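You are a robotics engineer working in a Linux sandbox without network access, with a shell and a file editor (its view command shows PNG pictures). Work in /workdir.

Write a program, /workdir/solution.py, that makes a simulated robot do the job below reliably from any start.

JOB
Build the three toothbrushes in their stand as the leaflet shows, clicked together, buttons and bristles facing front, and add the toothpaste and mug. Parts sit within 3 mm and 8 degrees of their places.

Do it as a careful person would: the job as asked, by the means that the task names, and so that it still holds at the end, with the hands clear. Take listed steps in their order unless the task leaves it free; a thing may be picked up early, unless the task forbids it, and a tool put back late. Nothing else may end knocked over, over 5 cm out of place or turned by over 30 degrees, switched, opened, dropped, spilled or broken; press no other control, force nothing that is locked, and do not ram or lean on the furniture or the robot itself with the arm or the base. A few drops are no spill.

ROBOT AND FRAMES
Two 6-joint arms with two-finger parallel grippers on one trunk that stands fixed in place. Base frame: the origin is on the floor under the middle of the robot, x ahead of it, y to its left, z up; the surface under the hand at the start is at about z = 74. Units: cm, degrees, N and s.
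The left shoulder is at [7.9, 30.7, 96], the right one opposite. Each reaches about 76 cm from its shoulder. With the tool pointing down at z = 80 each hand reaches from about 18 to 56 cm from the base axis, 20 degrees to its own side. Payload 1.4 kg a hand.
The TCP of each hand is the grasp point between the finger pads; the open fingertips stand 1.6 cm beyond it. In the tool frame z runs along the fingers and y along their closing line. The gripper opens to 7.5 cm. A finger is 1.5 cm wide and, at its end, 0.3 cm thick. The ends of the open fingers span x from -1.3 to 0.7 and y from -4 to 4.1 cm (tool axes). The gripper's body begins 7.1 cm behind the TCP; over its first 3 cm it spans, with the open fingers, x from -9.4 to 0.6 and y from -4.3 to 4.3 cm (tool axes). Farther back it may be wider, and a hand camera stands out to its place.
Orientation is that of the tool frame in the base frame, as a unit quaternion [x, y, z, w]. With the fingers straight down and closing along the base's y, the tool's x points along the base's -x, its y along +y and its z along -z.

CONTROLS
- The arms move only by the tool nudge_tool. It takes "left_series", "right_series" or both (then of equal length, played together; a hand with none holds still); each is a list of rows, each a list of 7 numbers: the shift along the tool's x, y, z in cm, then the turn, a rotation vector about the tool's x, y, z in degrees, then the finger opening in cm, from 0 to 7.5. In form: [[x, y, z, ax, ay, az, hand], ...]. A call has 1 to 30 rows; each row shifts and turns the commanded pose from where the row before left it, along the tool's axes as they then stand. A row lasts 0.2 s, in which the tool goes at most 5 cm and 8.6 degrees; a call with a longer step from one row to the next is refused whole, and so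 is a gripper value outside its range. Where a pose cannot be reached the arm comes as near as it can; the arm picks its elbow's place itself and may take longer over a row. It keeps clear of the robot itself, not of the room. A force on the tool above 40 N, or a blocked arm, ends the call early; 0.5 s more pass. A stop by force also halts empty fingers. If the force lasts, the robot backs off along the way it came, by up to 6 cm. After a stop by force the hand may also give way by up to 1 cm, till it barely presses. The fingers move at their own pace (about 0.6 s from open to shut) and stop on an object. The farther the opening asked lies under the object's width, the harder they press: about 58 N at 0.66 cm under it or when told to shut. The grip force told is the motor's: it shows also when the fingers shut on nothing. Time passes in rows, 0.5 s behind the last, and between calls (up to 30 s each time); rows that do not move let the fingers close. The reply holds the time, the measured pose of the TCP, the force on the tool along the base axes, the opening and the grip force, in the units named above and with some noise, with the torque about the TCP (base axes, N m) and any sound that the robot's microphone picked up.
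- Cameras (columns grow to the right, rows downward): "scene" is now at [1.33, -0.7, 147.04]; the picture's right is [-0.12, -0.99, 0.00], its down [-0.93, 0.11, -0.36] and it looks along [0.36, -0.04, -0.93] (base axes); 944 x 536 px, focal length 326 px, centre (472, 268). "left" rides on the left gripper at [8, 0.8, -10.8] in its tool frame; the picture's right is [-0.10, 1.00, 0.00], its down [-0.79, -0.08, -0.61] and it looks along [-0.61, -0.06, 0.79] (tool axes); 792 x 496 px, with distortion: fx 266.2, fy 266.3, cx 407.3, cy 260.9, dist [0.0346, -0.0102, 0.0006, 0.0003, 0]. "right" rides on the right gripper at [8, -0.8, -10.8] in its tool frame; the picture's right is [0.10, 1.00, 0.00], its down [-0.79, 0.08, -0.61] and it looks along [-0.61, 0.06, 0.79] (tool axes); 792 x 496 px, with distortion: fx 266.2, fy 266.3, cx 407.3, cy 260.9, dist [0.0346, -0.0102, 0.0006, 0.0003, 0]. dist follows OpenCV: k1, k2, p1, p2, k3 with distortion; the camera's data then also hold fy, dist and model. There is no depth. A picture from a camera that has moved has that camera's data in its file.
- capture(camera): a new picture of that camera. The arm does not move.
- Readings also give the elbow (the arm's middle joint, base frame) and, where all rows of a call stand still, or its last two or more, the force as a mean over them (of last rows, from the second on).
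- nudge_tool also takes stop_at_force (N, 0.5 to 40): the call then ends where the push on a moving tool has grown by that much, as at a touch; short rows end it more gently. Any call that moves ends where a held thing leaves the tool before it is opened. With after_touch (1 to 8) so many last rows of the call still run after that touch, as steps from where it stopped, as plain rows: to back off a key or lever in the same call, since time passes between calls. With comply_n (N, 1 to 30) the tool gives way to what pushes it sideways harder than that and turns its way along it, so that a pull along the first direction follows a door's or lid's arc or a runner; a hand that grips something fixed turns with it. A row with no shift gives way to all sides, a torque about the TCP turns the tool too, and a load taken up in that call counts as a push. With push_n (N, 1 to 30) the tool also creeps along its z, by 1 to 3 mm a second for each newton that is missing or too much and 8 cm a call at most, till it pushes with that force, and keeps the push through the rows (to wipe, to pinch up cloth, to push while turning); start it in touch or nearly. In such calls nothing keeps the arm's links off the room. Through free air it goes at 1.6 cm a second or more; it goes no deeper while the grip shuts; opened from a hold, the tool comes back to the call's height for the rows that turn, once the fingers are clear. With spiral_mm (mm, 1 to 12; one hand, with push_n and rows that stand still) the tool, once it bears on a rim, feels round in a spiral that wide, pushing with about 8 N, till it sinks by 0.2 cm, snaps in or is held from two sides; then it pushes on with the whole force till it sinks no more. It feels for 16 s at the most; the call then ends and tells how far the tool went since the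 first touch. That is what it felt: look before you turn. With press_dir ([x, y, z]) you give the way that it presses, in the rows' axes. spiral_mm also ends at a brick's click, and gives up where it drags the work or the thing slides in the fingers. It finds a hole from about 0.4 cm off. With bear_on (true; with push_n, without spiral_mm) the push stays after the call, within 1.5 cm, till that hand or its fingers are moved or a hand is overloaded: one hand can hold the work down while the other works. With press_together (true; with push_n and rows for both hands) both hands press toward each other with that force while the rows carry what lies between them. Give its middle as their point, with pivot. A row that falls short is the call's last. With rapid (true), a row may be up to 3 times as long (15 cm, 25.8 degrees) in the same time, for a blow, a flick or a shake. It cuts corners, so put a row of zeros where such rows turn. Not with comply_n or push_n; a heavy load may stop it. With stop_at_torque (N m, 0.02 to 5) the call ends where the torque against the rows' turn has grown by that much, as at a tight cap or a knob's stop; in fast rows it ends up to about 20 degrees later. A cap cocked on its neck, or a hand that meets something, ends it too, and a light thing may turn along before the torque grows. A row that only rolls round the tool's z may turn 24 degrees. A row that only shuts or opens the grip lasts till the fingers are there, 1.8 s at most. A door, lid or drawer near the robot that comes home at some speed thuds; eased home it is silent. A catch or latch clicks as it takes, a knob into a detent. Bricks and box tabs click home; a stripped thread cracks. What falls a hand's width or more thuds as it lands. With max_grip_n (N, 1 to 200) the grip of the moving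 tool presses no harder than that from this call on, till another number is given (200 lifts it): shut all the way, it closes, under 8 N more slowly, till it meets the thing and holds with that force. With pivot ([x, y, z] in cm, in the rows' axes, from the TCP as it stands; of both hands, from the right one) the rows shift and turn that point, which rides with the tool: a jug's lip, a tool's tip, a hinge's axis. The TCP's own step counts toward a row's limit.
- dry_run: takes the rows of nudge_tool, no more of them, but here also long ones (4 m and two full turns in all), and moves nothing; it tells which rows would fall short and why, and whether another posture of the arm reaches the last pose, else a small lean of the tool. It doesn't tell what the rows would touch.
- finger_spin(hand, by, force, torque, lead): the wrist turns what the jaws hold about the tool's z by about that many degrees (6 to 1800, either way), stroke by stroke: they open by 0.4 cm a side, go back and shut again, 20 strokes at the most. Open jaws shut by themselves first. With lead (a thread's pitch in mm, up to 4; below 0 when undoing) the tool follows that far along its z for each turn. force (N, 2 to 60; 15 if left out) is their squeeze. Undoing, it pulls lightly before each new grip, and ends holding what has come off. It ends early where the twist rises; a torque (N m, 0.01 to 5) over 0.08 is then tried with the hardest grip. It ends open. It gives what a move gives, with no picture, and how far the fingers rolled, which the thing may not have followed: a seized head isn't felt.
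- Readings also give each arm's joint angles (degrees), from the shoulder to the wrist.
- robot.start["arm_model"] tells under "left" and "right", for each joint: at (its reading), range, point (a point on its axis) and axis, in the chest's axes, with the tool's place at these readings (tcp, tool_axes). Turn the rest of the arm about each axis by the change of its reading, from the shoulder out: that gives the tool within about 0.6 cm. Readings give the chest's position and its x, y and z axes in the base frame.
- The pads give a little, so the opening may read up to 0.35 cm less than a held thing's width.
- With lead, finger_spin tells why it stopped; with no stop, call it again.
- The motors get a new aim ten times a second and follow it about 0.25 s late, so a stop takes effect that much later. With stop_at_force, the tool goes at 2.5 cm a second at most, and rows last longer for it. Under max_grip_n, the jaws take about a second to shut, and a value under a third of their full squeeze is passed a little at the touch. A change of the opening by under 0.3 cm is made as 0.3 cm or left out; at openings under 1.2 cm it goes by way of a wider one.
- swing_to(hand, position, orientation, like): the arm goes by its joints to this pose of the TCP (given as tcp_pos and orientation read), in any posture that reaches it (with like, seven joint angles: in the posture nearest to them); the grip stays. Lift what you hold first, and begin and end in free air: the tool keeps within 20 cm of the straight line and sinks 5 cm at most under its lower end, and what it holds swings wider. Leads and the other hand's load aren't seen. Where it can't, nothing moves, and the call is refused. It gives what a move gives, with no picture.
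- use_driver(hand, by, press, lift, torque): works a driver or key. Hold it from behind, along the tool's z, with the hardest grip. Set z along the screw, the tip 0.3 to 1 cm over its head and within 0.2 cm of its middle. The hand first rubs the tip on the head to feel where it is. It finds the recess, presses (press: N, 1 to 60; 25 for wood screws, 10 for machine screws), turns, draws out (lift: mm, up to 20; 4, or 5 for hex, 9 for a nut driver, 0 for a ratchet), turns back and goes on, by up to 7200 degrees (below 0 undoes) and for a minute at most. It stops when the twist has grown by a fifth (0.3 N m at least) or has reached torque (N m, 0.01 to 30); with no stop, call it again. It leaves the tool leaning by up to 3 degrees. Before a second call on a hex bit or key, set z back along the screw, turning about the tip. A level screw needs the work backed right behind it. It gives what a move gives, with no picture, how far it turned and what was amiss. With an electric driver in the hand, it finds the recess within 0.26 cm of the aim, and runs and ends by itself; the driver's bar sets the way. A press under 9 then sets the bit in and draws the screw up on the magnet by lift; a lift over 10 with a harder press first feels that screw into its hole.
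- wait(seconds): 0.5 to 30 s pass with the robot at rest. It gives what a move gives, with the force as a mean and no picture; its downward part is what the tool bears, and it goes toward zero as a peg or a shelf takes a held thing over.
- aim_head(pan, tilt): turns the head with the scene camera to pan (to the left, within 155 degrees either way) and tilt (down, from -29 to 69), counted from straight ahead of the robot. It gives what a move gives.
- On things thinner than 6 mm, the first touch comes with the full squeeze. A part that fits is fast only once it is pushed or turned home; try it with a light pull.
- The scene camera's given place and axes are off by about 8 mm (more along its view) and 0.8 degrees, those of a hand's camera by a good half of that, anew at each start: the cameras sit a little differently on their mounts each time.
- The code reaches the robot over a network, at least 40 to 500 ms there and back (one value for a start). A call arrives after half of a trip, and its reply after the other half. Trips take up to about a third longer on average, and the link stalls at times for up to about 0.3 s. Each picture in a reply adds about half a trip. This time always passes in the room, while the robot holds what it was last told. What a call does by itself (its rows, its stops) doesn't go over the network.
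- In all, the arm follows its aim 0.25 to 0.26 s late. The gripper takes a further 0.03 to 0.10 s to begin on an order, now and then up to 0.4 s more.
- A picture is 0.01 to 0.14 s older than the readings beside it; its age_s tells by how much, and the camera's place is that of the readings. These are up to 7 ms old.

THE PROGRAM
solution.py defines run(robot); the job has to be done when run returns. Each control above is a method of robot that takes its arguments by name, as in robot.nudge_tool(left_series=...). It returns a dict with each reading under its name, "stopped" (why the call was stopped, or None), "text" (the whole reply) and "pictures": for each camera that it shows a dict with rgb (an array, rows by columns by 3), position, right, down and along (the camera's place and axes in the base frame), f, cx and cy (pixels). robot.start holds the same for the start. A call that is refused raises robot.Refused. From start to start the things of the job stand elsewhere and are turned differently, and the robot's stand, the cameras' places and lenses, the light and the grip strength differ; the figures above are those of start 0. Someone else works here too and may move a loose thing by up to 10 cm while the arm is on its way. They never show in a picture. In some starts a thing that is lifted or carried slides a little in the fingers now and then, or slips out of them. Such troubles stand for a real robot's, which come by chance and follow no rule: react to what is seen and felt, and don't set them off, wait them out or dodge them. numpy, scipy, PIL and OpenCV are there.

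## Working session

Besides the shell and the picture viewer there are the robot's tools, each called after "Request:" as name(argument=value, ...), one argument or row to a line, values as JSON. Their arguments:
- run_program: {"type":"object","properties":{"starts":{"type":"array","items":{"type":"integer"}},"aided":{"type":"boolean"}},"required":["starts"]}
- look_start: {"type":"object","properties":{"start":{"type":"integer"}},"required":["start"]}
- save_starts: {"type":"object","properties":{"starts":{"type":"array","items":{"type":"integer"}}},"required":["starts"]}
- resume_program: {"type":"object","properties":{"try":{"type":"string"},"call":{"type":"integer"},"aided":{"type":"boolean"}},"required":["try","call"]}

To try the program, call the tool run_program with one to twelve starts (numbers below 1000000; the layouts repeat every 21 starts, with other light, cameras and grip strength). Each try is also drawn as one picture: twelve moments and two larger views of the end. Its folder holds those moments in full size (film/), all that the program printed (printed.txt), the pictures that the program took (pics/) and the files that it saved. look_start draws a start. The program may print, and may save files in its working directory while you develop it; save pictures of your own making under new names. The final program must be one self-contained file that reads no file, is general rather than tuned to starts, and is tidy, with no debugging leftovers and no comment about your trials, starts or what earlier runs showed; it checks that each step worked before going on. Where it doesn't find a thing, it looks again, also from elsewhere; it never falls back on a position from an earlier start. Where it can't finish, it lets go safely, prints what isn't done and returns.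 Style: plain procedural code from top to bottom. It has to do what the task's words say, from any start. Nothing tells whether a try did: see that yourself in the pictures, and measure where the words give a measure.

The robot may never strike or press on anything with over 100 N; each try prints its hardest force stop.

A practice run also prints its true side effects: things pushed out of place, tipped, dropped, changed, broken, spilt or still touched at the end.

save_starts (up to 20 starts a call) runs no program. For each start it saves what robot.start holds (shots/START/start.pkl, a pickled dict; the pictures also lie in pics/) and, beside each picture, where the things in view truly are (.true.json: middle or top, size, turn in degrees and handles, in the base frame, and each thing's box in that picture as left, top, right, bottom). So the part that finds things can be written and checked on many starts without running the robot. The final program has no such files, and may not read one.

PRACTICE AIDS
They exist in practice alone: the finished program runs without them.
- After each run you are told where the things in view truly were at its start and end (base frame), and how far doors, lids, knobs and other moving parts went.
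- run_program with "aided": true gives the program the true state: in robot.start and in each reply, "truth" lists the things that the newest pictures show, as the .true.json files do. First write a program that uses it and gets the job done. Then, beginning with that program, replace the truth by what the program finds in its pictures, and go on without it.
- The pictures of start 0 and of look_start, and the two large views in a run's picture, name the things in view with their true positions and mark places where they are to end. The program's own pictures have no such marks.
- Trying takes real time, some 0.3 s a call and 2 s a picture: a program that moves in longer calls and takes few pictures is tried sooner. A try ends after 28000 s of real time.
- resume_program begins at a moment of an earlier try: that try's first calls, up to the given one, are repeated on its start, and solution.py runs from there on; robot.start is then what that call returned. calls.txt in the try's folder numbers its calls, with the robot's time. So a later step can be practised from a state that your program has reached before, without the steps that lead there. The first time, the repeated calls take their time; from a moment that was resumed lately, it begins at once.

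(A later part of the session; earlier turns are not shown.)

```bash
cd /workdir/dev; cat src/60_plan.py src/61_legs.py src/70_sight.py
```

```text
# ---------------------------------------------------------------- planning

def hand_balls(opening):
    """Balls (x, y, z, radius) that fill the hand and its camera, in the tool frame."""
    balls = []
    for z, back, thickness, count in ((1.3, -1.0, 0.6, 2), (0.4, -1.7, 0.6, 3), (-0.6, -2.5, 0.7, 3),
                                      (-1.8, -3.8, 1.2, 4), (-3.2, -5.2, 2.0, 4), (-4.7, -6.8, 2.5, 4),
                                      (-6.3, -8.5, 2.7, 5)):
        for share in np.linspace(0, 1, count):
            radius = max(thickness * (1 - 0.45 * share) / 2, 0.3)
            x = (0.55 - radius) * (1 - share) + (back + radius) * share
            balls += [(x, side * (opening / 2 + radius), z, radius) for side in (1, -1)]
    balls += [(x, y, -8.8, 1.9) for x in (-7.8, -5.5, -3.3, -1.0) for y in (-3.1, -1, 1, 3.1)]
    balls += [(-4.4, 0, z, 3.4) for z in (-12.5, -16, -19.5)]
    return np.array(balls + [(8, 0, -10.9, 2.3), (5.5, 0, -12, 1.6), (3, 0, -12.8, 1.5), (0.5, 0, -13, 1.5)])


def load_balls(arm):
    thing, held = arm["load"]
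    x, y, length, radius = SIZES[thing["kind"]]
    radius += max(x, y)
    heights = np.linspace(radius * 0.6, length - radius * 0.6, 7)
    return np.c_[carry(held, np.outer(heights, [0, 0, 1])), np.full(7, radius)]


def clearance(arm, joints, balls, things):
    """For each set of joint readings, how far the arm stays from the table, the trunk and the things."""
    elbow, knuckle, wrist, tool = base_error(arm, arm["model"]) @ links(arm["hand"], joints + arm["model"][:6])
    limbs = [knuckle + share * (elbow - knuckle) for share in (0, 0.2, 0.4)] + [(knuckle + wrist) / 2]
    points = np.concatenate([carry(tool @ motion(arm["model"][12:]), balls[:, :3]),
                             np.stack(limbs, 1)[..., :3, 3]], axis=1)
    gaps = np.minimum(points[..., 2] - TABLE, norm(points[..., :2], axis=-1) - TRUNK_RADIUS)
    for thing in things:
        gaps = np.minimum(gaps, gap_to(thing, points))
    return (gaps - np.r_[balls[:, 3], [4.5] * 4]).min(1)


def raised(joints, degrees):
    """The arm swung up from the shoulder, the hand keeping its pitch as far as it can."""
    return np.clip(joints + degrees * np.array([0, -1, 0, 1, 0, 0]), JOINT_RANGE[0] + 2, JOINT_RANGE[1] - 2)


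def route(world, arm, goal, opening):
    """The corners of the lowest way to a set of joint readings that keeps clear of everything."""
    balls = hand_balls(max(opening, arm["width"]))
    things = others(world)
    if arm["load"]:
        balls, things = np.r_[balls, load_balls(arm)], others(world, arm["load"][0])
    lifts = (0, 4, 8, 13, 19, 26, 34, 44)
    best = (-np.inf, None)
    for first, last in sorted(((a, b) for a in lifts for b in lifts), key=sum):
        corners = [raised(arm["joints"], first), raised(goal, last), goal]
        path = np.r_[[arm["joints"]], fill_in(arm["hand"], [arm["joints"], *corners], 1.5)]
        gaps = clearance(arm, path, balls, things)
        places = links(arm["hand"], path)[3][:, :3, 3]
        wanted = np.minimum(gaps[0] + 0.3 * norm(places[:, :2] - places[0, :2], axis=1),
                            gaps[-1] + 0.3 * norm(places[:, :2] - places[-1, :2], axis=1))
        spare = (gaps - np.minimum(wanted, 3.0)).min()
        if spare > -0.4:
            return corners
        if spare > best[0]:
            best = (spare, corners)
    return best[1]
def grip_width(thing, turn):
    """How wide a part is between the fingers when the hand comes at it from this turn."""
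    return thing["width"] + (thing["kind"] == "tube") * 3.2 * abs(np.sin(np.radians(turn)))


def standing_grips(thing):
    """The ways to hold a standing part, in its own frame.

    Each has a turn (the hand's heading from the part's x axis), a pitch, the tool's pose, a pose
    clear of the part to come from and an opening. A flat hand holds with its very tips.
    """
    _, _, height, radius = SIZES[thing["kind"]]
    turns = {"tube": (0, 180, 90, -90), "head": (-90, 90)}.get(thing["kind"], range(-180, 180, 15))
    turn, pitch = np.reshape(np.meshgrid(turns, PITCHES), (2, -1))
    tool = hand_pose([0, 0, thing["grip"]], turn, pitch) @ shift(np.outer(ramp(pitch, 44, 54), [0, 0, -0.9]))
    clear = np.where(pitch[:, None, None] < 50, lifted(tool, height - thing["grip"] + 2.8),
                     lifted(tool, 1.5) @ shift([0, 0, -radius - 3.5]))
    return dict(turn=turn, pitch=pitch, tool=tool, clear=clear, opening=np.minimum(grip_width(thing, turn) + 1.8, 7.3))


def base_of(world, thing):
    """The part that a part goes into or onto, or None."""
    return next((other for other in world["parts"]
                 if other["kind"] == GOES_ON.get(thing["kind"]) and other["hole"] == thing["hole"]), None)


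def grip_costs(world, thing, poses, grips, rise, left_out=None):
    """How awkward it is to hold a part at poses and lift it, by (pose, arm, grip); infinite if impossible."""
    tools, things = poses[:, None] @ grips["tool"], others(world, thing, left_out)
    pitches = np.degrees(np.arcsin(-tools[..., 2, 0]))
    costs = np.full((len(poses), 2, len(grips["tool"])), np.inf)
    for number, arm in enumerate(world["arms"].values()):
        joints, clear = joints_for(arm, tools), joints_for(arm, poses[:, None] @ grips["clear"])
        room = np.min([joint_room(joints), joint_room(clear), joint_room(joints_for(arm, lifted(tools, rise)))], 0)
        gaps = np.full(room.shape, -1.0)
        for opening in set(grips["opening"]):
            chosen, balls = (room > 3) & (grips["opening"] == opening), hand_balls(opening)
            gaps[chosen] = np.minimum(clearance(arm, joints[chosen], balls, things),
                                      clearance(arm, clear[chosen], balls, things) - 0.4)
        cost = (3 * np.maximum(1.3 - gaps, 0) ** 2 + 3 * np.maximum(1 - room / 16, 0) ** 2
                + ((pitches - 20) / 28) ** 2 + (joints[..., 4] / 70) ** 2 + (joints[..., 5] / 130) ** 2)
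        costs[:, number] = np.where(gaps > 0.1, cost, np.inf)
    return costs


def seat_of(world, thing):
    """The pose in which a part is to end."""
    hole = {"mug": MUG_HOLE, "tube": TUBE_HOLE}.get(thing["kind"]) or BRUSH_HOLES[thing["hole"]]
    return world["stand"]["pose"] @ shift([*hole, thing["home"]])


def free_spots(world, thing):
    """Places on the table where a part can be set down, well away from everything."""
    places = table_grid((26, 63), (-48, 49), 6.0).reshape(-1, 3)
    gaps = np.min([gap_to(other, places + [0, 0, 0.5]) for other in others(world, thing)], axis=0)
    return places[on_table(world, places, 6) & (gaps > SIZES[thing["kind"]][3] + 3.5)]


def end_costs(world, thing, grips):
    """The costs of the grips where a part stands and at its seat, and the turns it may have there."""
    spins = spin(2, np.arange(0, 360, TURN_PERIOD.get(thing["kind"], 15)))
    goals = lifted(seat_of(world, thing), thing["release"] - thing["home"]) @ spins
    take = grip_costs(world, thing, thing["pose"][None], grips, 2.5)[0]
    put = grip_costs(world, thing, goals, grips, thing["rim"] + 1.5 - thing["release"], base_of(world, thing))
    return take, put, spins


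def cheapest(world, total, grips):
    """The leg with the least of costs given by (goal, arm, grip), or None."""
    goal, arm, grip = np.unravel_index(total.argmin(), total.shape)
    if np.isinf(total.min()):
        return None
    return dict({name: values[grip] for name, values in grips.items()},
                arm=list(world["arms"].values())[arm], goal=goal, cost=total.min())


def plan_leg(world, thing):
    """The next carry of a standing part: to its seat, or to a spot for a new grip. None if there is no way."""
    grips = standing_grips(thing)
    take, put, spins = end_costs(world, thing, grips)
    spots = upright(free_spots(world, thing)[:, None], np.arange(0, 360, 15)).reshape(-1, 4, 4)
    if (take + put).min() > take.min() + put.min() + RELAY_COST and len(spots):
        rest = grip_costs(world, thing, spots, grips, 2.5)
        onward = put.min(0)
        for _ in range(2):
            stay = (rest + onward).min((1, 2), keepdims=True) + RELAY_COST
            onward = np.minimum(onward, (rest + stay).min(0))
        put = np.r_[put, rest + stay]
    leg = cheapest(world, take + put, grips)
    if leg and leg["goal"] < len(spins):
        return dict(leg, spin=spins[leg["goal"]], spot=None)
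    return leg and dict(leg, spot=spots[leg["goal"] - len(spins)])


def best_order(world, parts):
    """The cost and the order in which standing parts are least in each other's way."""
    options = [(np.inf if parts else 0, [])]
    for thing in parts:
        take, put, _ = end_costs(world, thing, standing_grips(thing))
        cost = min((take + put).min(), take.min() + put.min() + 1.5 * RELAY_COST, 100)
        pose, thing["pose"] = thing["pose"], seat_of(world, thing)
        later, order = best_order(world, [other for other in parts if other is not thing])
        thing["pose"] = pose
        options.append((cost + later, [thing, *order]))
    return min(options, key=lambda option: option[0])
# ---------------------------------------------------------------- the hands' cameras

def travel(world, arm, goal, opening=None, settle=False):
    """Moves to a set of joint readings, over whatever is in the way."""
    opening = arm["opening"] if opening is None else opening
    return glide(arm, route(world, arm, goal, opening), 3.0 if arm["load"] else 4.0, opening, settle)


def park(world, arm):
    if abs(arm["joints"] - PARKED[arm["hand"]]).max() > 4:
        travel(world, arm, PARKED[arm["hand"]])


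def look(arm):
    """A picture of a hand's camera, placed by the arm's model."""
    picture = arm["robot"].capture(camera=arm["hand"])["pictures"][arm["hand"]]
    arm["joints"] = solve_joints(arm["hand"], camera_pose(picture) @ inv(arm["told_mount"]))
    view = make_view(picture, tool_at(arm) @ arm["mount"])
    view.update(wood=arm["wood"], tool=tool_at(arm), hand=[(tool_at(arm), hand_shape(arm["width"]))])
    return view


def camera_spread(arm, joints):
    """How unsure the model leaves the camera's pose, along the camera's axes."""
    camera = tool_at(arm, joints) @ arm["mount"]
    rows = slopes(lambda model: step_between(camera, tool_at(arm, joints, model) @ arm["mount"]), arm["model"])[1]
    return np.sqrt(((rows @ arm["doubt"]) * rows).sum(-1))


def see_stand(world, arm, view, blockers=()):
    """Fits the stand to a hand's picture. Each good fit is kept for the arm's model."""
    stand = world["stand"]
    blockers = [*view["hand"], *blockers, *as_blockers(thing for thing in world["parts"] if thing["pose"] is not None)]
    spread = 1.5 * camera_spread(arm, arm["joints"]) + np.repeat([0.3, 0.5], 3)
    search = spread[:2].max() + np.radians(spread[3:5].max()) * norm(stand["pose"][:3, 3] - view["pose"][:3, 3])
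    best = dict(share=0)
    for depth, roll in ((0, 0), (0, 1), (0, -1), (1, 0), (-1, 0), (1, 1), (-1, -1), (1, -1), (-1, 1)):
        guess = view["pose"] @ motion(spread * [0, 0, depth, 0, 0, roll]) @ inv(view["pose"]) @ stand["pose"]
        seen = fit(view, stand["shape"], guess, spread, search, blockers, view["pose"])
        best = max(best, seen, key=lambda result: result["share"])
        if best["share"] > 0.72:
            break
    if best["share"] < 0.5 or best["count"] < 40:
        return None
    scatter = inv(best["firm"] + np.diag(0.1 / spread ** 2)) + np.diag(np.repeat([0.06, 0.12], 3) ** 2)
    camera = stand["pose"] @ inv(best["pose"]) @ view["pose"]
    arm["sights"].append((arm["joints"], camera, np.linalg.cholesky(inv(scatter)).T))
    return best["pose"]


def refit_model(arm):
    """Fits the arm's errors to all the pictures of the stand that its camera has taken."""
    joints, cameras, weights = map(np.array, zip(*arm["sights"]))

    def misses(model):
        steps = step_between(cameras, tool_at(arm, joints, model) @ arm["mount"])
        return np.r_[np.einsum("nij,nj->ni", weights, steps).ravel(), model / MODEL_SPREAD]

    solution = least_squares(misses, arm["model"], loss="soft_l1", f_scale=2)
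    arm["model"], arm["doubt"] = solution.x, inv(solution.jac.T @ solution.jac)


def refit_mount(arm, views):
    """Finds where the camera sits on the hand, from the fingers in its pictures."""
    for search in (1.3, 0):
        firm, pull = np.diag([6.0] * 3), 6.0 * (arm["mount"] - arm["told_mount"])[:3, 3]
        for view in views:
            seen = fit(dict(view, pose=arm["mount"]), view["hand"][0][1], np.eye(4), [1] * 3 + [0.001] * 3, search)
            if seen["share"] > 0.7:
                firm, pull = firm + seen["firm"][:3, :3], pull + seen["firm"][:3, :3] @ seen["pose"][:3, 3]
        arm["mount"] = shift(-np.linalg.solve(firm, pull)) @ arm["mount"]


def outlooks(arm, target, points):
    """Joint readings, over the arm's part of the table, at which its camera has the points in view."""
    side = SIDE[arm["hand"]]
    heading, reach, height, turn, pitch = np.reshape(np.meshgrid(
        range(-60, 21, 16), (26, 34, 42, 50, 58), (88, 94, 100, 106), (-40, -20, 0, 20, 40), (0, 15, 30, 45)), (5, -1))
    angle = np.radians(side * heading)
    places = np.c_[ARM_BASE[arm["hand"]][:2] + reach[:, None] * np.c_[np.cos(angle), np.sin(angle)], height]
    tools = hand_pose(places, np.degrees(np.arctan2(*(target[:2] - places[:, :2]).T[::-1])) + turn, pitch)
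    local = carry(inv(tools @ arm["mount"]), points)
    across, down = np.moveaxis(local[..., :2] / np.maximum(local[..., 2:], 0.01), -1, 0)
    in_view = (abs(across) < 1.2) & (down > -0.8) & (down < -0.05 + 0.3 * np.maximum(abs(across) - 0.3, 0))
    joints = joints_for(arm, tools)
    chosen = (joint_room(joints) > 12) & (abs(joints[:, 0]) < 62) & (in_view.mean(1) > 0.75)
    return joints[chosen], norm(local[chosen], axis=-1).mean(1)


def calibrate(world, arm):
    """Looks at the stand from several sides, to learn where this arm's hand and camera truly are."""
    stand, views, woods = world["stand"]["pose"], [], []
    points = carry(stand, box(np.linspace(-16, 16, 5), (-4, 4), (STAND_TOP,)))
    for number in range(12):
        joints, distances = outlooks(arm, stand[:3, 3], points)
        spread = camera_spread(arm, joints)
        doubt = norm(spread * np.repeat([1, 0.25], 3), axis=1)
        spare = clearance(arm, joints, hand_balls(7.5), others(world)) - 2.5 - 1.5 * doubt
        worth = np.log(doubt) - distances / (50 if arm["sights"] else 10) + 3 * np.minimum(spare, 0)
        for view in views:
            worth -= np.exp(-(norm(joints - view["joints"], axis=1) / 25) ** 2)
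        travel(world, arm, joints[worth.argmax()], (5.5, 2.5)[number % 2])
        view = look(arm)
        woods.append(wood_colour(view))
        view["joints"], view["wood"] = arm["joints"], np.nanmedian(woods, axis=0)
        arm["wood"] = view["wood"]
        views.append(view)
        if see_stand(world, arm, view) is not None:
            refit_model(arm)
        if len(arm["sights"]) >= 7:
            break
    if len(arm["sights"]) < 4:
        return False
    refit_mount(arm, views)
    refit_model(arm)
    return True
```

```bash
cd /workdir/dev; cat src/75_survey.py src/80_work.py src/90_run.py log.py hooks.py lg.py
```

```text
# ---------------------------------------------------------------- keeping track of things

def arm_shape(arm):
    """A generous hull of an arm, as a blocker of the head's view."""
    elbow, knuckle, wrist, _ = base_error(arm, arm["model"]) @ links(arm["hand"], arm["joints"] + arm["model"][:6])
    cube, tool = box(*[(-5, 5)] * 3), tool_at(arm)
    spots = [ARM_BASE[arm["hand"]], elbow[:3, 3], knuckle[:3, 3], wrist[:3, 3], carry(tool, [[-4.4, 0, -10]])[0]]
    hulls = [np.r_[start + cube, end + cube] for start, end in zip(spots, spots[1:])]
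    hulls.append(carry(tool, np.r_[box((-2, 2), (-5, 5), (2.5,)), box((-10, 12), (-6, 6), (-14, -7))]))
    return np.eye(4), [solid(points, None, False) for points in hulls]


def move_slab(world, slab, pose):
    """Gives the stand or the board a new pose, along with the parts on it."""
    for thing in world["parts"]:
        if thing["pose"] is not None and thing[{"stand": "placed", "board": "pegged"}[slab["kind"]]]:
            thing["pose"] = pose @ inv(slab["pose"]) @ thing["pose"]
    slab["pose"] = pose


def gone(world, view, thing, blockers):
    """Whether the head's picture has a thing's place in plain view, and the thing isn't there."""
    whole = outline(view, thing["shape"], thing["pose"], (), 1.5)
    line = outline(view, thing["shape"], thing["pose"], [*blockers, *as_blockers(others(world, thing))], 1.5)
    if len(line["points"]) < max(8, 0.7 * len(whole["points"])):
        return False
    return sweep(view, line, 4, 1, 1.2)[1] < 0.22


def relocate(world, view, thing, blockers):
    """Looks for a part that isn't where it was."""
    pose = find_loose(world, view, thing, blockers)
    if pose is not None:
        thing.update(pose=pose, placed=False, pegged=False)
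    return pose is not None


def survey(world):
    """Checks with the head's camera that everything is still in its place. Returns whether it is."""
    view, arms = scene_view(world), list(world["arms"].values())
    blockers = [arm_shape(arm) for arm in arms]
    held = [arm["load"][0] for arm in arms if arm["load"]]
    lost = [thing for thing in others(world, world["leaflet"], *held)
            if not thing["placed"] and gone(world, view, thing, blockers)]
    if not lost:
        return True
    for arm in arms:
        park(world, arm)
    view, blockers = scene_view(world), [arm_shape(arm) for arm in arms]
    for thing in lost:
        if thing["kind"] in PARTS:
            if gone(world, view, thing, blockers):
                relocate(world, view, thing, blockers)
        elif (pose := find_slab(view, thing, others(world, thing, *world["parts"]))) is not None:
            if thing["kind"] == "block":
                thing["pose"] = pose
            else:
                turn = wrap(yaw_of(pose) - yaw_of(thing["pose"]), 180)
                move_slab(world, thing, upright(pose[:3, 3], yaw_of(thing["pose"]) + turn))
    return False


def search(world, missing):
    """Looks for parts whose place is unknown: with the head, then with the hands from several sides."""
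    arms = list(world["arms"].values())
    for arm in arms:
        park(world, arm)
    view, blockers = scene_view(world), [arm_shape(arm) for arm in arms]
    missing = [thing for thing in missing if not relocate(world, view, thing, blockers)]
    for arm in arms:
        for x, y, turn in ((46, 46, -35), (44, 2, 35), (30, 30, -75), (52, 22, 0)):
            if not missing:
                break
            side = SIDE[arm["hand"]]
            travel(world, arm, joints_for(arm, hand_pose([x, side * y, TABLE + 27], side * turn, 10)), 7.5)
            view = look(arm)
            missing = [thing for thing in missing if not relocate(world, view, thing, view["hand"])]
        park(world, arm)
# ---------------------------------------------------------------- taking a part

def see_part(world, view, thing, search):
    """Fits a part that stands or lies near its known pose to a hand's picture. Returns whether it is there."""
    blockers = [*view["hand"], *as_blockers(others(world, thing))]
    yaw = 0.01 if thing["kind"] not in TURN_PERIOD else 1.5 if thing["pegged"] or thing["placed"] else 8
    turns = (0, -12, 12) if yaw > 5 else (0,)
    spread = [search / 2, search / 2, 0.2, 0.3, 0.3, yaw]
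    seen = max((fit(view, thing["shape"], thing["pose"] @ spin(2, turn), spread, search, blockers) for turn in turns),
               key=lambda result: result["share"])
    if seen["share"] < 0.55 or not shows_colour(view, thing, seen):
        return False
    thing["pose"] = seen["pose"]
    return True


def shows_colour(view, thing, seen):
    """Whether a part's colour fills the outline that was fitted for it."""
    line = seen["line"]
    inner = (line["pixels"] - 3 * line["normals"])[line["colours"] == thing["colour"]]
    return len(inner) > 0 and likeness(sample(view["rgb"], inner[None]), thing["colour"], view["wood"]).mean() > 0.3


def see_board(world, view):
    """Sharpens the board's turn, which its parts share."""
    board = world["board"]
    seen = fit(view, board["shape"], board["pose"], [0.7, 0.7, 0.2, 0.3, 0.3, 2], 1.5,
               [*view["hand"], *as_blockers(others(world, board))])
    if seen["share"] > 0.5 and seen["count"] > 50:
        board["pose"] = upright([*seen["pose"][:2, 3], TABLE], yaw_of(seen["pose"]))
        for thing in world["parts"]:
            if thing["pegged"] and thing["pose"] is not None:
                pegs = [board["pose"] @ shift([x, y, BOARD_TOP]) for x in (-6.5, 0, 6.5) for y in PEG_ROWS.values()]
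                peg = min(pegs, key=lambda pose: norm(pose[:3, 3] - thing["pose"][:3, 3]))
                thing["pose"] = peg @ spin(2, 180 * round((yaw_of(thing["pose"]) - yaw_of(peg)) / 180))


def see_load(arm, view, blockers=()):
    """Measures how a part sits in the hand. Returns its pose in the tool frame, or None if it isn't there."""
    thing, held = arm["load"]
    if arm["width"] < 0.4:
        return None
    blockers = [*view["hand"], (view["tool"], shadow_shape(arm["width"])), *blockers]
    frame = view["tool"] @ held @ shift([0, 0, thing["grip"]]) @ spin(2, yaw_of(inv(held) @ spin(2, 90)) - 90)
    yaw = 1.5 if thing["kind"] in TURN_PERIOD else 0.01
    firm, loose = (fit(view, thing["shape"], view["tool"] @ held, spread, search, blockers, frame) for spread, search in
                   (([0.06, 0.1, 0.08, 0.8, 0.4, yaw], 0.3), ([0.15, 0.1, 0.7, 0.8, 4, 3 * yaw], 1.5)))
    seen = loose if loose["share"] > firm["share"] + 0.12 else firm
    return inv(view["tool"]) @ (seen["pose"] if seen["share"] > 0.4 else view["tool"] @ held)


def take(world, thing, leg):
    """Grips a part and lifts it. Returns whether it is in the hand."""
    arm, expected = leg["arm"], thing["pose"]
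    travel(world, arm, joints_for(arm, expected @ leg["clear"]), leg["opening"])
    view = look(arm)
    if thing["pegged"]:
        see_board(world, view)
    if not see_part(world, view, thing, 2.0):
        if not relocate(world, view, thing, view["hand"]):
            thing["pose"] = None
        return False
    if norm(thing["pose"][:3, 3] - expected[:3, 3]) > 2:
        return False
    way = [thing["pose"] @ leg["clear"]]
    for _ in range(3):
        slide(arm, [*way, thing["pose"] @ leg["tool"]])
        view, way = look(arm), []
        there = see_part(world, view, thing, 0.6)
        miss = step_between(thing["pose"] @ leg["tool"], view["tool"])
        if not there or (norm(miss[:3]) < 0.25 and norm(miss[3:]) < 3):
            break
    if there:
        set_fingers(arm, 0, thing["force"])
        if abs(arm["width"] + 0.1 - grip_width(thing, leg["turn"])) < 0.45:
            held = inv(view["tool"]) @ thing["pose"]
            arm["load"] = (thing, shift([0, -carry(held, [[0, 0, thing["grip"]]])[0, 1], 0]) @ held)
            thing["pegged"] = False
            slide(arm, [lifted(tool_at(arm), 2.5)], 1.0, False)
            held = see_load(arm, look(arm))
            if held is not None:
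                arm["load"] = (thing, held)
                return True
            thing["pose"] = None
    let_go(arm, leg)
    return False


def let_go(arm, leg):
    """Opens the fingers and draws the hand clear of the part."""
    play(arm, [arm["aim"]] * 3, leg["opening"])
    arm["load"] = None
    slide(arm, [tool_at(arm) @ inv(leg["tool"]) @ leg["clear"]], 1.5, False)


# ---------------------------------------------------------------- putting a part in its place

def see_seat(world, arm, view):
    """Where the held part's seat is as a hand's picture shows it, by the stand and the part below; or None."""
    thing, held = arm["load"]
    stand, base = world["stand"], base_of(world, thing)
    blockers = [*view["hand"], (view["tool"] @ held, thing["shape"])]
    seen = fit(view, stand["shape"], stand["pose"], [0.3, 0.3, 0.2, 0.3, 0.3, 0.4], 1.0,
               [*blockers, *as_blockers(others(world, thing, stand))], view["tool"])
    if seen["share"] < 0.55:
        return None
    move_slab(world, stand, seen["pose"])
    seat = seat_of(world, thing)
    if base is not None:
        pose = seat_of(world, base)
        seen = fit(view, base["shape"], pose, [0.07, 0.07, 0.04, 0.4, 0.4, 1], 0.3,
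                   [*blockers, *as_blockers(others(world, thing, base))], pose @ shift([0, 0, HOLE_FLOOR - base["home"]]))
        if seen["share"] > 0.6:
            top = [0, 0, thing["rim"] - base["home"], 1]
            seat = shift(((seen["pose"] - pose) @ top)[:3]) @ seat
    return seat


def foot_over(arm, seat):
    """The held part's foot beside its seat's axis (x, y) and over the table (z)."""
    thing, held = arm["load"]
    return (inv(seat) @ tool_at(arm) @ held)[:3, 3] + [0, 0, thing["home"]]


def tool_for(arm, seat, height):
    """The tool's pose that has the held part's foot on its seat's axis at a height over the table."""
    thing, held = arm["load"]
    return seat @ shift([0, 0, height - thing["home"]]) @ inv(held)


def line_up(world, arm, turn):
    """Brings the held part close over its seat. Returns the seat's pose, or None if part or stand are gone."""
    thing = arm["load"][0]
    for number in range(4):
        view = look(arm)
        held = see_load(arm, view, as_blockers(other for other in world["parts"] if other["placed"]))
        if held is None:
            return None
        if number == 0 or norm((held - arm["load"][1])[:3, 3]) > 0.3:
            arm["load"] = (thing, held)
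        seat = see_seat(world, arm, view)
        if seat is None:
            return None
        seat = seat @ turn
        foot = foot_over(arm, seat)
        if number == 3 or (number and norm(foot[:2]) < 0.13 and foot[2] < thing["rim"] + 0.9):
            return seat
        slide(arm, [tool_for(arm, seat, thing["rim"] + 0.55)])


def press_home(arm, seat):
    """Pushes the held part straight down, harder each time, until it snaps in. Returns whether it did."""
    thing = arm["load"][0]
    start, home = arm["aim"], joints_for(arm, tool_for(arm, seat, thing["home"])) + arm["lag"]
    aims = [start + min(force / 12, 1) * (home - start) + give(arm, force) for force in range(0, 44, 2)]
    for top in (8, 11, 13, 15, 17, 19, 21):
        first = 1 if top == 8 else 5
        reply = play(arm, [*aims[first:top + 1], aims[top], *aims[top:3:-2], aims[4]])
        if "snap" in reply["text"] or reply["stopped"]:
            break
    if not reply["stopped"]:
        play(arm, np.linspace(arm["aim"], home if "snap" in reply["text"] else start, 7)[1:])
    return "snap" in reply["text"]


def insert(world, thing, leg):
    """Carries the held part to its seat and puts it in. Returns whether it is home."""
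    arm = leg["arm"]
    travel(world, arm, joints_for(arm, tool_for(arm, seat_of(world, thing) @ leg["spin"], thing["rim"] + 2)), settle=True)
    for stir in (0, 0.2, 0.3, 0.4, 0.5):
        seat = line_up(world, arm, leg["spin"])
        if seat is None:
            return False
        sink(arm, tool_for(arm, seat, thing["inside"] - 0.45), stir)
        foot = foot_over(arm, seat)
        if foot[2] < thing["inside"] and norm(foot[:2]) < 0.4:
            if thing["kind"] in PEG_ROWS:
                if press_home(arm, seat):
                    return True
            else:
                sink(arm, shift([*(seat[:2, :2] @ foot[:2] / 2), 0]) @ tool_for(arm, seat, thing["release"]))
                if foot_over(arm, seat)[2] < thing["release"] + 0.55:
                    return True
        slide(arm, [tool_for(arm, seat, thing["rim"] + 1.8)], 1.0)
    return False


def set_down(world, arm, spot):
    """Stands the held part on the table."""
    thing, held = arm["load"]
    travel(world, arm, joints_for(arm, lifted(spot, 2.0) @ inv(held)), settle=True)
    held = see_load(arm, look(arm))
    if held is None:
        return False
    slide(arm, [lifted(spot, 0.6) @ inv(held)])
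    sink(arm, lifted(spot, -0.25) @ inv(held))
    pose = tool_at(arm) @ held
    thing["pose"] = upright([*pose[:2, 3], TABLE], yaw_of(pose))
    return True


def do_leg(world, thing, leg):
    """Takes a part and brings it to its seat or to a spot on the table."""
    arm, stand = leg["arm"], world["stand"]
    for other in world["arms"].values():
        if other is not arm:
            park(world, other)
    if not take(world, thing, leg):
        return
    survey(world)
    if leg["spot"] is not None:
        down = set_down(world, arm, leg["spot"])
    else:
        thing["placed"] = False
        down = insert(world, thing, leg)
        move_slab(world, stand, upright([*stand["pose"][:2, 3], TABLE], yaw_of(stand["pose"])))
        if down:
            thing.update(placed=True, pose=seat_of(world, thing) @ leg["spin"])
        elif arm["width"] > 0.4:
            back = upright([*thing["pose"][:2, 3], TABLE], yaw_of(thing["pose"]))
            down = set_down(world, arm, back)
    let_go(arm, leg)
    if not down:
        thing["pose"] = None
# ---------------------------------------------------------------- the job

def run(robot):
    world = new_world(robot)
    world["arms"] = {hand: new_arm(robot, hand) for hand in SIDE}
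    for hand, arm in world["arms"].items():
        glide(arm, [PARKED[hand]])
    robot.aim_head(pan=0, tilt=55)
    first_survey(world, scene_view(world))
    for arm in world["arms"].values():
        calibrate(world, arm)
        park(world, arm)
    for kinds in STEPS:
        while True:
            survey(world)
            todo = [thing for thing in world["parts"] if thing["kind"] in kinds and not thing["placed"] and thing["tries"] < 6
                    and (base_of(world, thing) or dict(placed=True))["placed"]]
            missing = [thing for thing in world["parts"] if thing["pose"] is None and thing["tries"] < 6]
            if missing:
                search(world, missing)
                for thing in missing:
                    thing["tries"] += 3 * (thing["pose"] is None)
            if not todo:
                break
            for thing in todo:
                if thing["pose"] is not None and tilt_of(thing["pose"]) > 45:
                    thing["tries"] = 9
            todo = [thing for thing in todo if thing["pose"] is not None and thing["tries"] < 6]
            if not todo:
                continue
            thing = best_order(world, todo)[1][0]
            leg = plan_leg(world, thing)
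            thing["tries"] += 1 if leg else 9
            if leg:
                do_leg(world, thing, leg)
    for arm in world["arms"].values():
        park(world, arm)
    print("not done:", [(thing["kind"], thing["colour"]) for thing in world["parts"] if not thing["placed"]])
# ---- development logging
import pickle as _pk, time as _tm, sys as _sys, traceback as _tb
np.set_printoptions(precision=2,suppress=True,linewidth=200)
LOG=[];TRUTH=[None];_F=open('notes.txt','w');_T0=_tm.time()
def note(*a): print(*a,file=_F,flush=True)
class Spy:
    def __init__(s,r): s.r=r;s.start=r.start;s.Refused=r.Refused;s.n=0;s.k=-1
    def __getattr__(s,k):
        f=getattr(s.r,k)
        def g(**kw):
            r=f(**kw);s.n+=1
            if k=='capture':
                s.k+=1;TRUTH[0]=r.get('truth');s.pic=r['pictures'][kw['camera']]
                if kw['camera']=='scene' and not hasattr(s,'saved') and TRUTH[0]: s.saved=1;_pk.dump(dict(pic=s.pic,truth=TRUTH[0]),open('scene.pkl','wb'))
            else:
                s.last=r
                extra=[l for l in r['text'].split('\n') if l and not l.startswith(('t:','stops so far','left_','right_','chest','head','left joints','right joints'))]
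                if extra or r['stopped']: note('   #',s.n,'TEXT',extra,r['stopped'])
            return r
        return g
_look=look
def look(arm):
    q=arm['joints'];v=_look(arm);R=arm['robot'];fr=_sys._getframe(1)
    LOG.append(dict(n=R.n,k=R.k,where=fr.f_code.co_name,hand=arm['hand'],pic={k:x for k,x in R.pic.items() if k!='rgb'},truth=TRUTH[0],read=q,
       arm={k:arm[k] for k in('hand','joints','aim','width','opening','mount','told_mount','model','doubt','wood')},load=arm['load'] and (arm['load'][0]['kind'],arm['load'][0]['colour'],arm['load'][1].copy()),
       things=[(t['kind'],t['colour'],None if t['pose'] is None else t['pose'].copy(),t['placed']) for t in W[0]['things']],fits=[]))
    v['n']=R.n;return v
_fit=fit
def fit(view,shape,pose,spread,search=0.0,blockers=(),frame=None):
    r=_fit(view,shape,pose,spread,search,blockers,frame)
    if LOG and view.get('n')==LOG[-1]['n']: LOG[-1]['fits'].append(dict(by=_sys._getframe(1).f_code.co_name,prior=pose,**{k:r[k] for k in('pose','share','count','found','strain') if k in r},**({'line':dict(pixels=r['line']['pixels'].astype(np.float32))} if 'line' in r else {})))
    return r
W=[None];_nw=new_world
def new_world(robot): W[0]=_nw(robot);return W[0]
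_run=run
def run(robot):
    try: _run(Spy(robot))
    except Exception: note(_tb.format_exc());print(_tb.format_exc()[-600:])
    finally:
        note('real',round(_tm.time()-_T0),'cpu',round(_tm.process_time()));_pk.dump(LOG,open('log.pkl','wb'))
# ---- development hooks
NAMES={'sleeve':'battery sleeve','battery':'toothbrush battery','motor':'motor unit','head':'brush head','tube':'toothpaste tube','mug':'tooth mug'}
TS=[None]
def tr(kind,p):
    T=TRUTH[0] or [];s=[t for t in T if t['name']=='toothbrush stand'];c=[t for t in T if t['name']==NAMES[kind]]
    if s: TS[0]=upright([*s[0]['centre'][:2],74],s[0]['yaw'])
    if not c or TS[0] is None or p is None: return ''
    S=W[0]['stand']['pose'];p=TS[0]@inv(upright([*S[:2,3],74],yaw_of(S)))@p;mid=carry(p,[[0,0,SIZES[kind][2]/2]])[0]
    t=min(c,key=lambda t:norm(t['centre']-mid))
    return f"|true {t['centre']-mid} z{t['foot_top_z'][0]} t{t['tilt']}"+(f" y{wrap(t['yaw']-yaw_of(p),TURN_PERIOD[kind]):.0f}" if kind in TURN_PERIOD else '')
def nm(t): return t['kind']+'.'+t.get('hole',t['colour'])[0]
def sh(k=1): return ' '.join(f"{f['share']:.2f}" for f in LOG[-1]['fits'][-k:])
def hook(name,after=None,before=None):
    f=globals()[name]
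    def g(*a,**k):
        b=before(*a) if before else None;r=f(*a,**k)
        if after: after(r,b,*a)
        return r
    globals()[name]=g
R=lambda:W[0]['robot']
hook('do_leg',lambda r,b,w,t,l:note('  END placed',t['placed']),lambda w,t,l:note('==',nm(t),l['arm']['hand'],'turn',l['turn'],'pitch',l['pitch'],f"cost {l['cost']:.1f}",'relay '+str(l['spot'][:2,3]) if l['spot'] is not None else '','call',R().n))
hook('see_part',lambda r,b,w,v,t,s:note('  see',R().n,r,sh(),step_between(b,t['pose'])[[0,1,2,5]],tr(t['kind'],t['pose'])),lambda w,v,t,s:t['pose'])
hook('see_board',lambda r,b,w,v:note('  board',sh(),step_between(b,w['board']['pose'])[[0,1,5]]),lambda w,v:w['board']['pose'])
def _sl(r,b,a,v,*_):
    t,h=a['load']
    if r is None: return note('  LOAD GONE',R().n,a['width']) 
    F=upright([0,0,0],yaw_of(v['tool']@FINGERS_DOWN))[:3,:3].T
    note('  load',R().n,'w',a['width'],sh(2),'foot',F@(v['tool']@r-v['tool']@h)[:3,3],'rot',F@(v['tool']@h)[:3,:3]@step_between(h,r)[3:],tr(t['kind'],v['tool']@r))
hook('see_load',_sl)
hook('see_seat',lambda r,b,w,a,v:note('  seat',sh(1+(base_of(w,a['load'][0]) is not None)),None if r is None else f"stand {(w['stand']['pose']-b)[:3,3]} base {(r-seat_of(w,a['load'][0]))[:2,3]} foot {foot_over(a,r)-[0,0,a['load'][0]['rim']]}"),lambda w,a,v:w['stand']['pose'])
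hook('sink',lambda r,b,a,t,*s:note('  SINK',R().n,*s,'short',(tool_at(a)-t)[:3,3]))
hook('press_home',lambda r,b,a,s:note('  PRESS',r,'calls',R().n-b,'foot',foot_over(a,s)),lambda a,s:R().n)
hook('relocate',lambda r,b,w,v,t,*_:note('  RELOCATE',R().n,nm(t),r,None if t['pose'] is None else f"{t['pose'][:3,3]} tilt {tilt_of(t['pose']):.0f}",tr(t['kind'],t['pose'])))
hook('gone',lambda r,b,w,v,t,*_:r and note('  GONE',R().n,nm(t)))
hook('search',None,lambda w,m:note('  SEARCH',[nm(t) for t in m]))
hook('take',lambda r,b,w,t,l:r or note('  TAKE FAILED width',l['arm']['width']))
hook('calibrate',lambda r,b,w,a:note('calibrated',a['hand'],r,len(a['sights']),R().n))
_run2=run
def run(robot):
    _run2(robot)
    if TRUTH[0]:
        r=robot.capture(camera='scene');TRUTH[0]=r['truth']
        for t in W[0]['parts']: note('FINAL',nm(t),t['placed'],tr(t['kind'],seat_of(W[0],t)))
from dv import *
import os
def load(d):
    d=glob.glob(f'/workdir/runs/*{d}*')[-1] if not os.path.isdir(d) else d
    L=pickle.load(open(d+'/log.pkl','rb'))
    for e in L: e['dir']=d
    return L
def view_of(e):
    f=sorted((f for f in glob.glob(e['dir']+'/pics/*.png') if '/000_' not in f),key=lambda f:int(os.path.basename(f).split('_')[0]))[e['k']];rgb=cv2.imread(f)[:,:,::-1]
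    a=e['arm'];v=make_view(dict(e['pic'],rgb=rgb),tool_at(a)@a['mount']);v.update(wood=a['wood'],tool=tool_at(a),hand=[(tool_at(a),hand_shape(a['width']))]);return v
def show(es,cols=6,size=330,pick=lambda e:e['fits'],pad=15):
    sheet([draw(view_of(e),pick(e),pad,size,f"{e['n']} {e['where']} "+' '.join(f"{f['share']:.2f}" for f in pick(e))) for e in es],cols)
```

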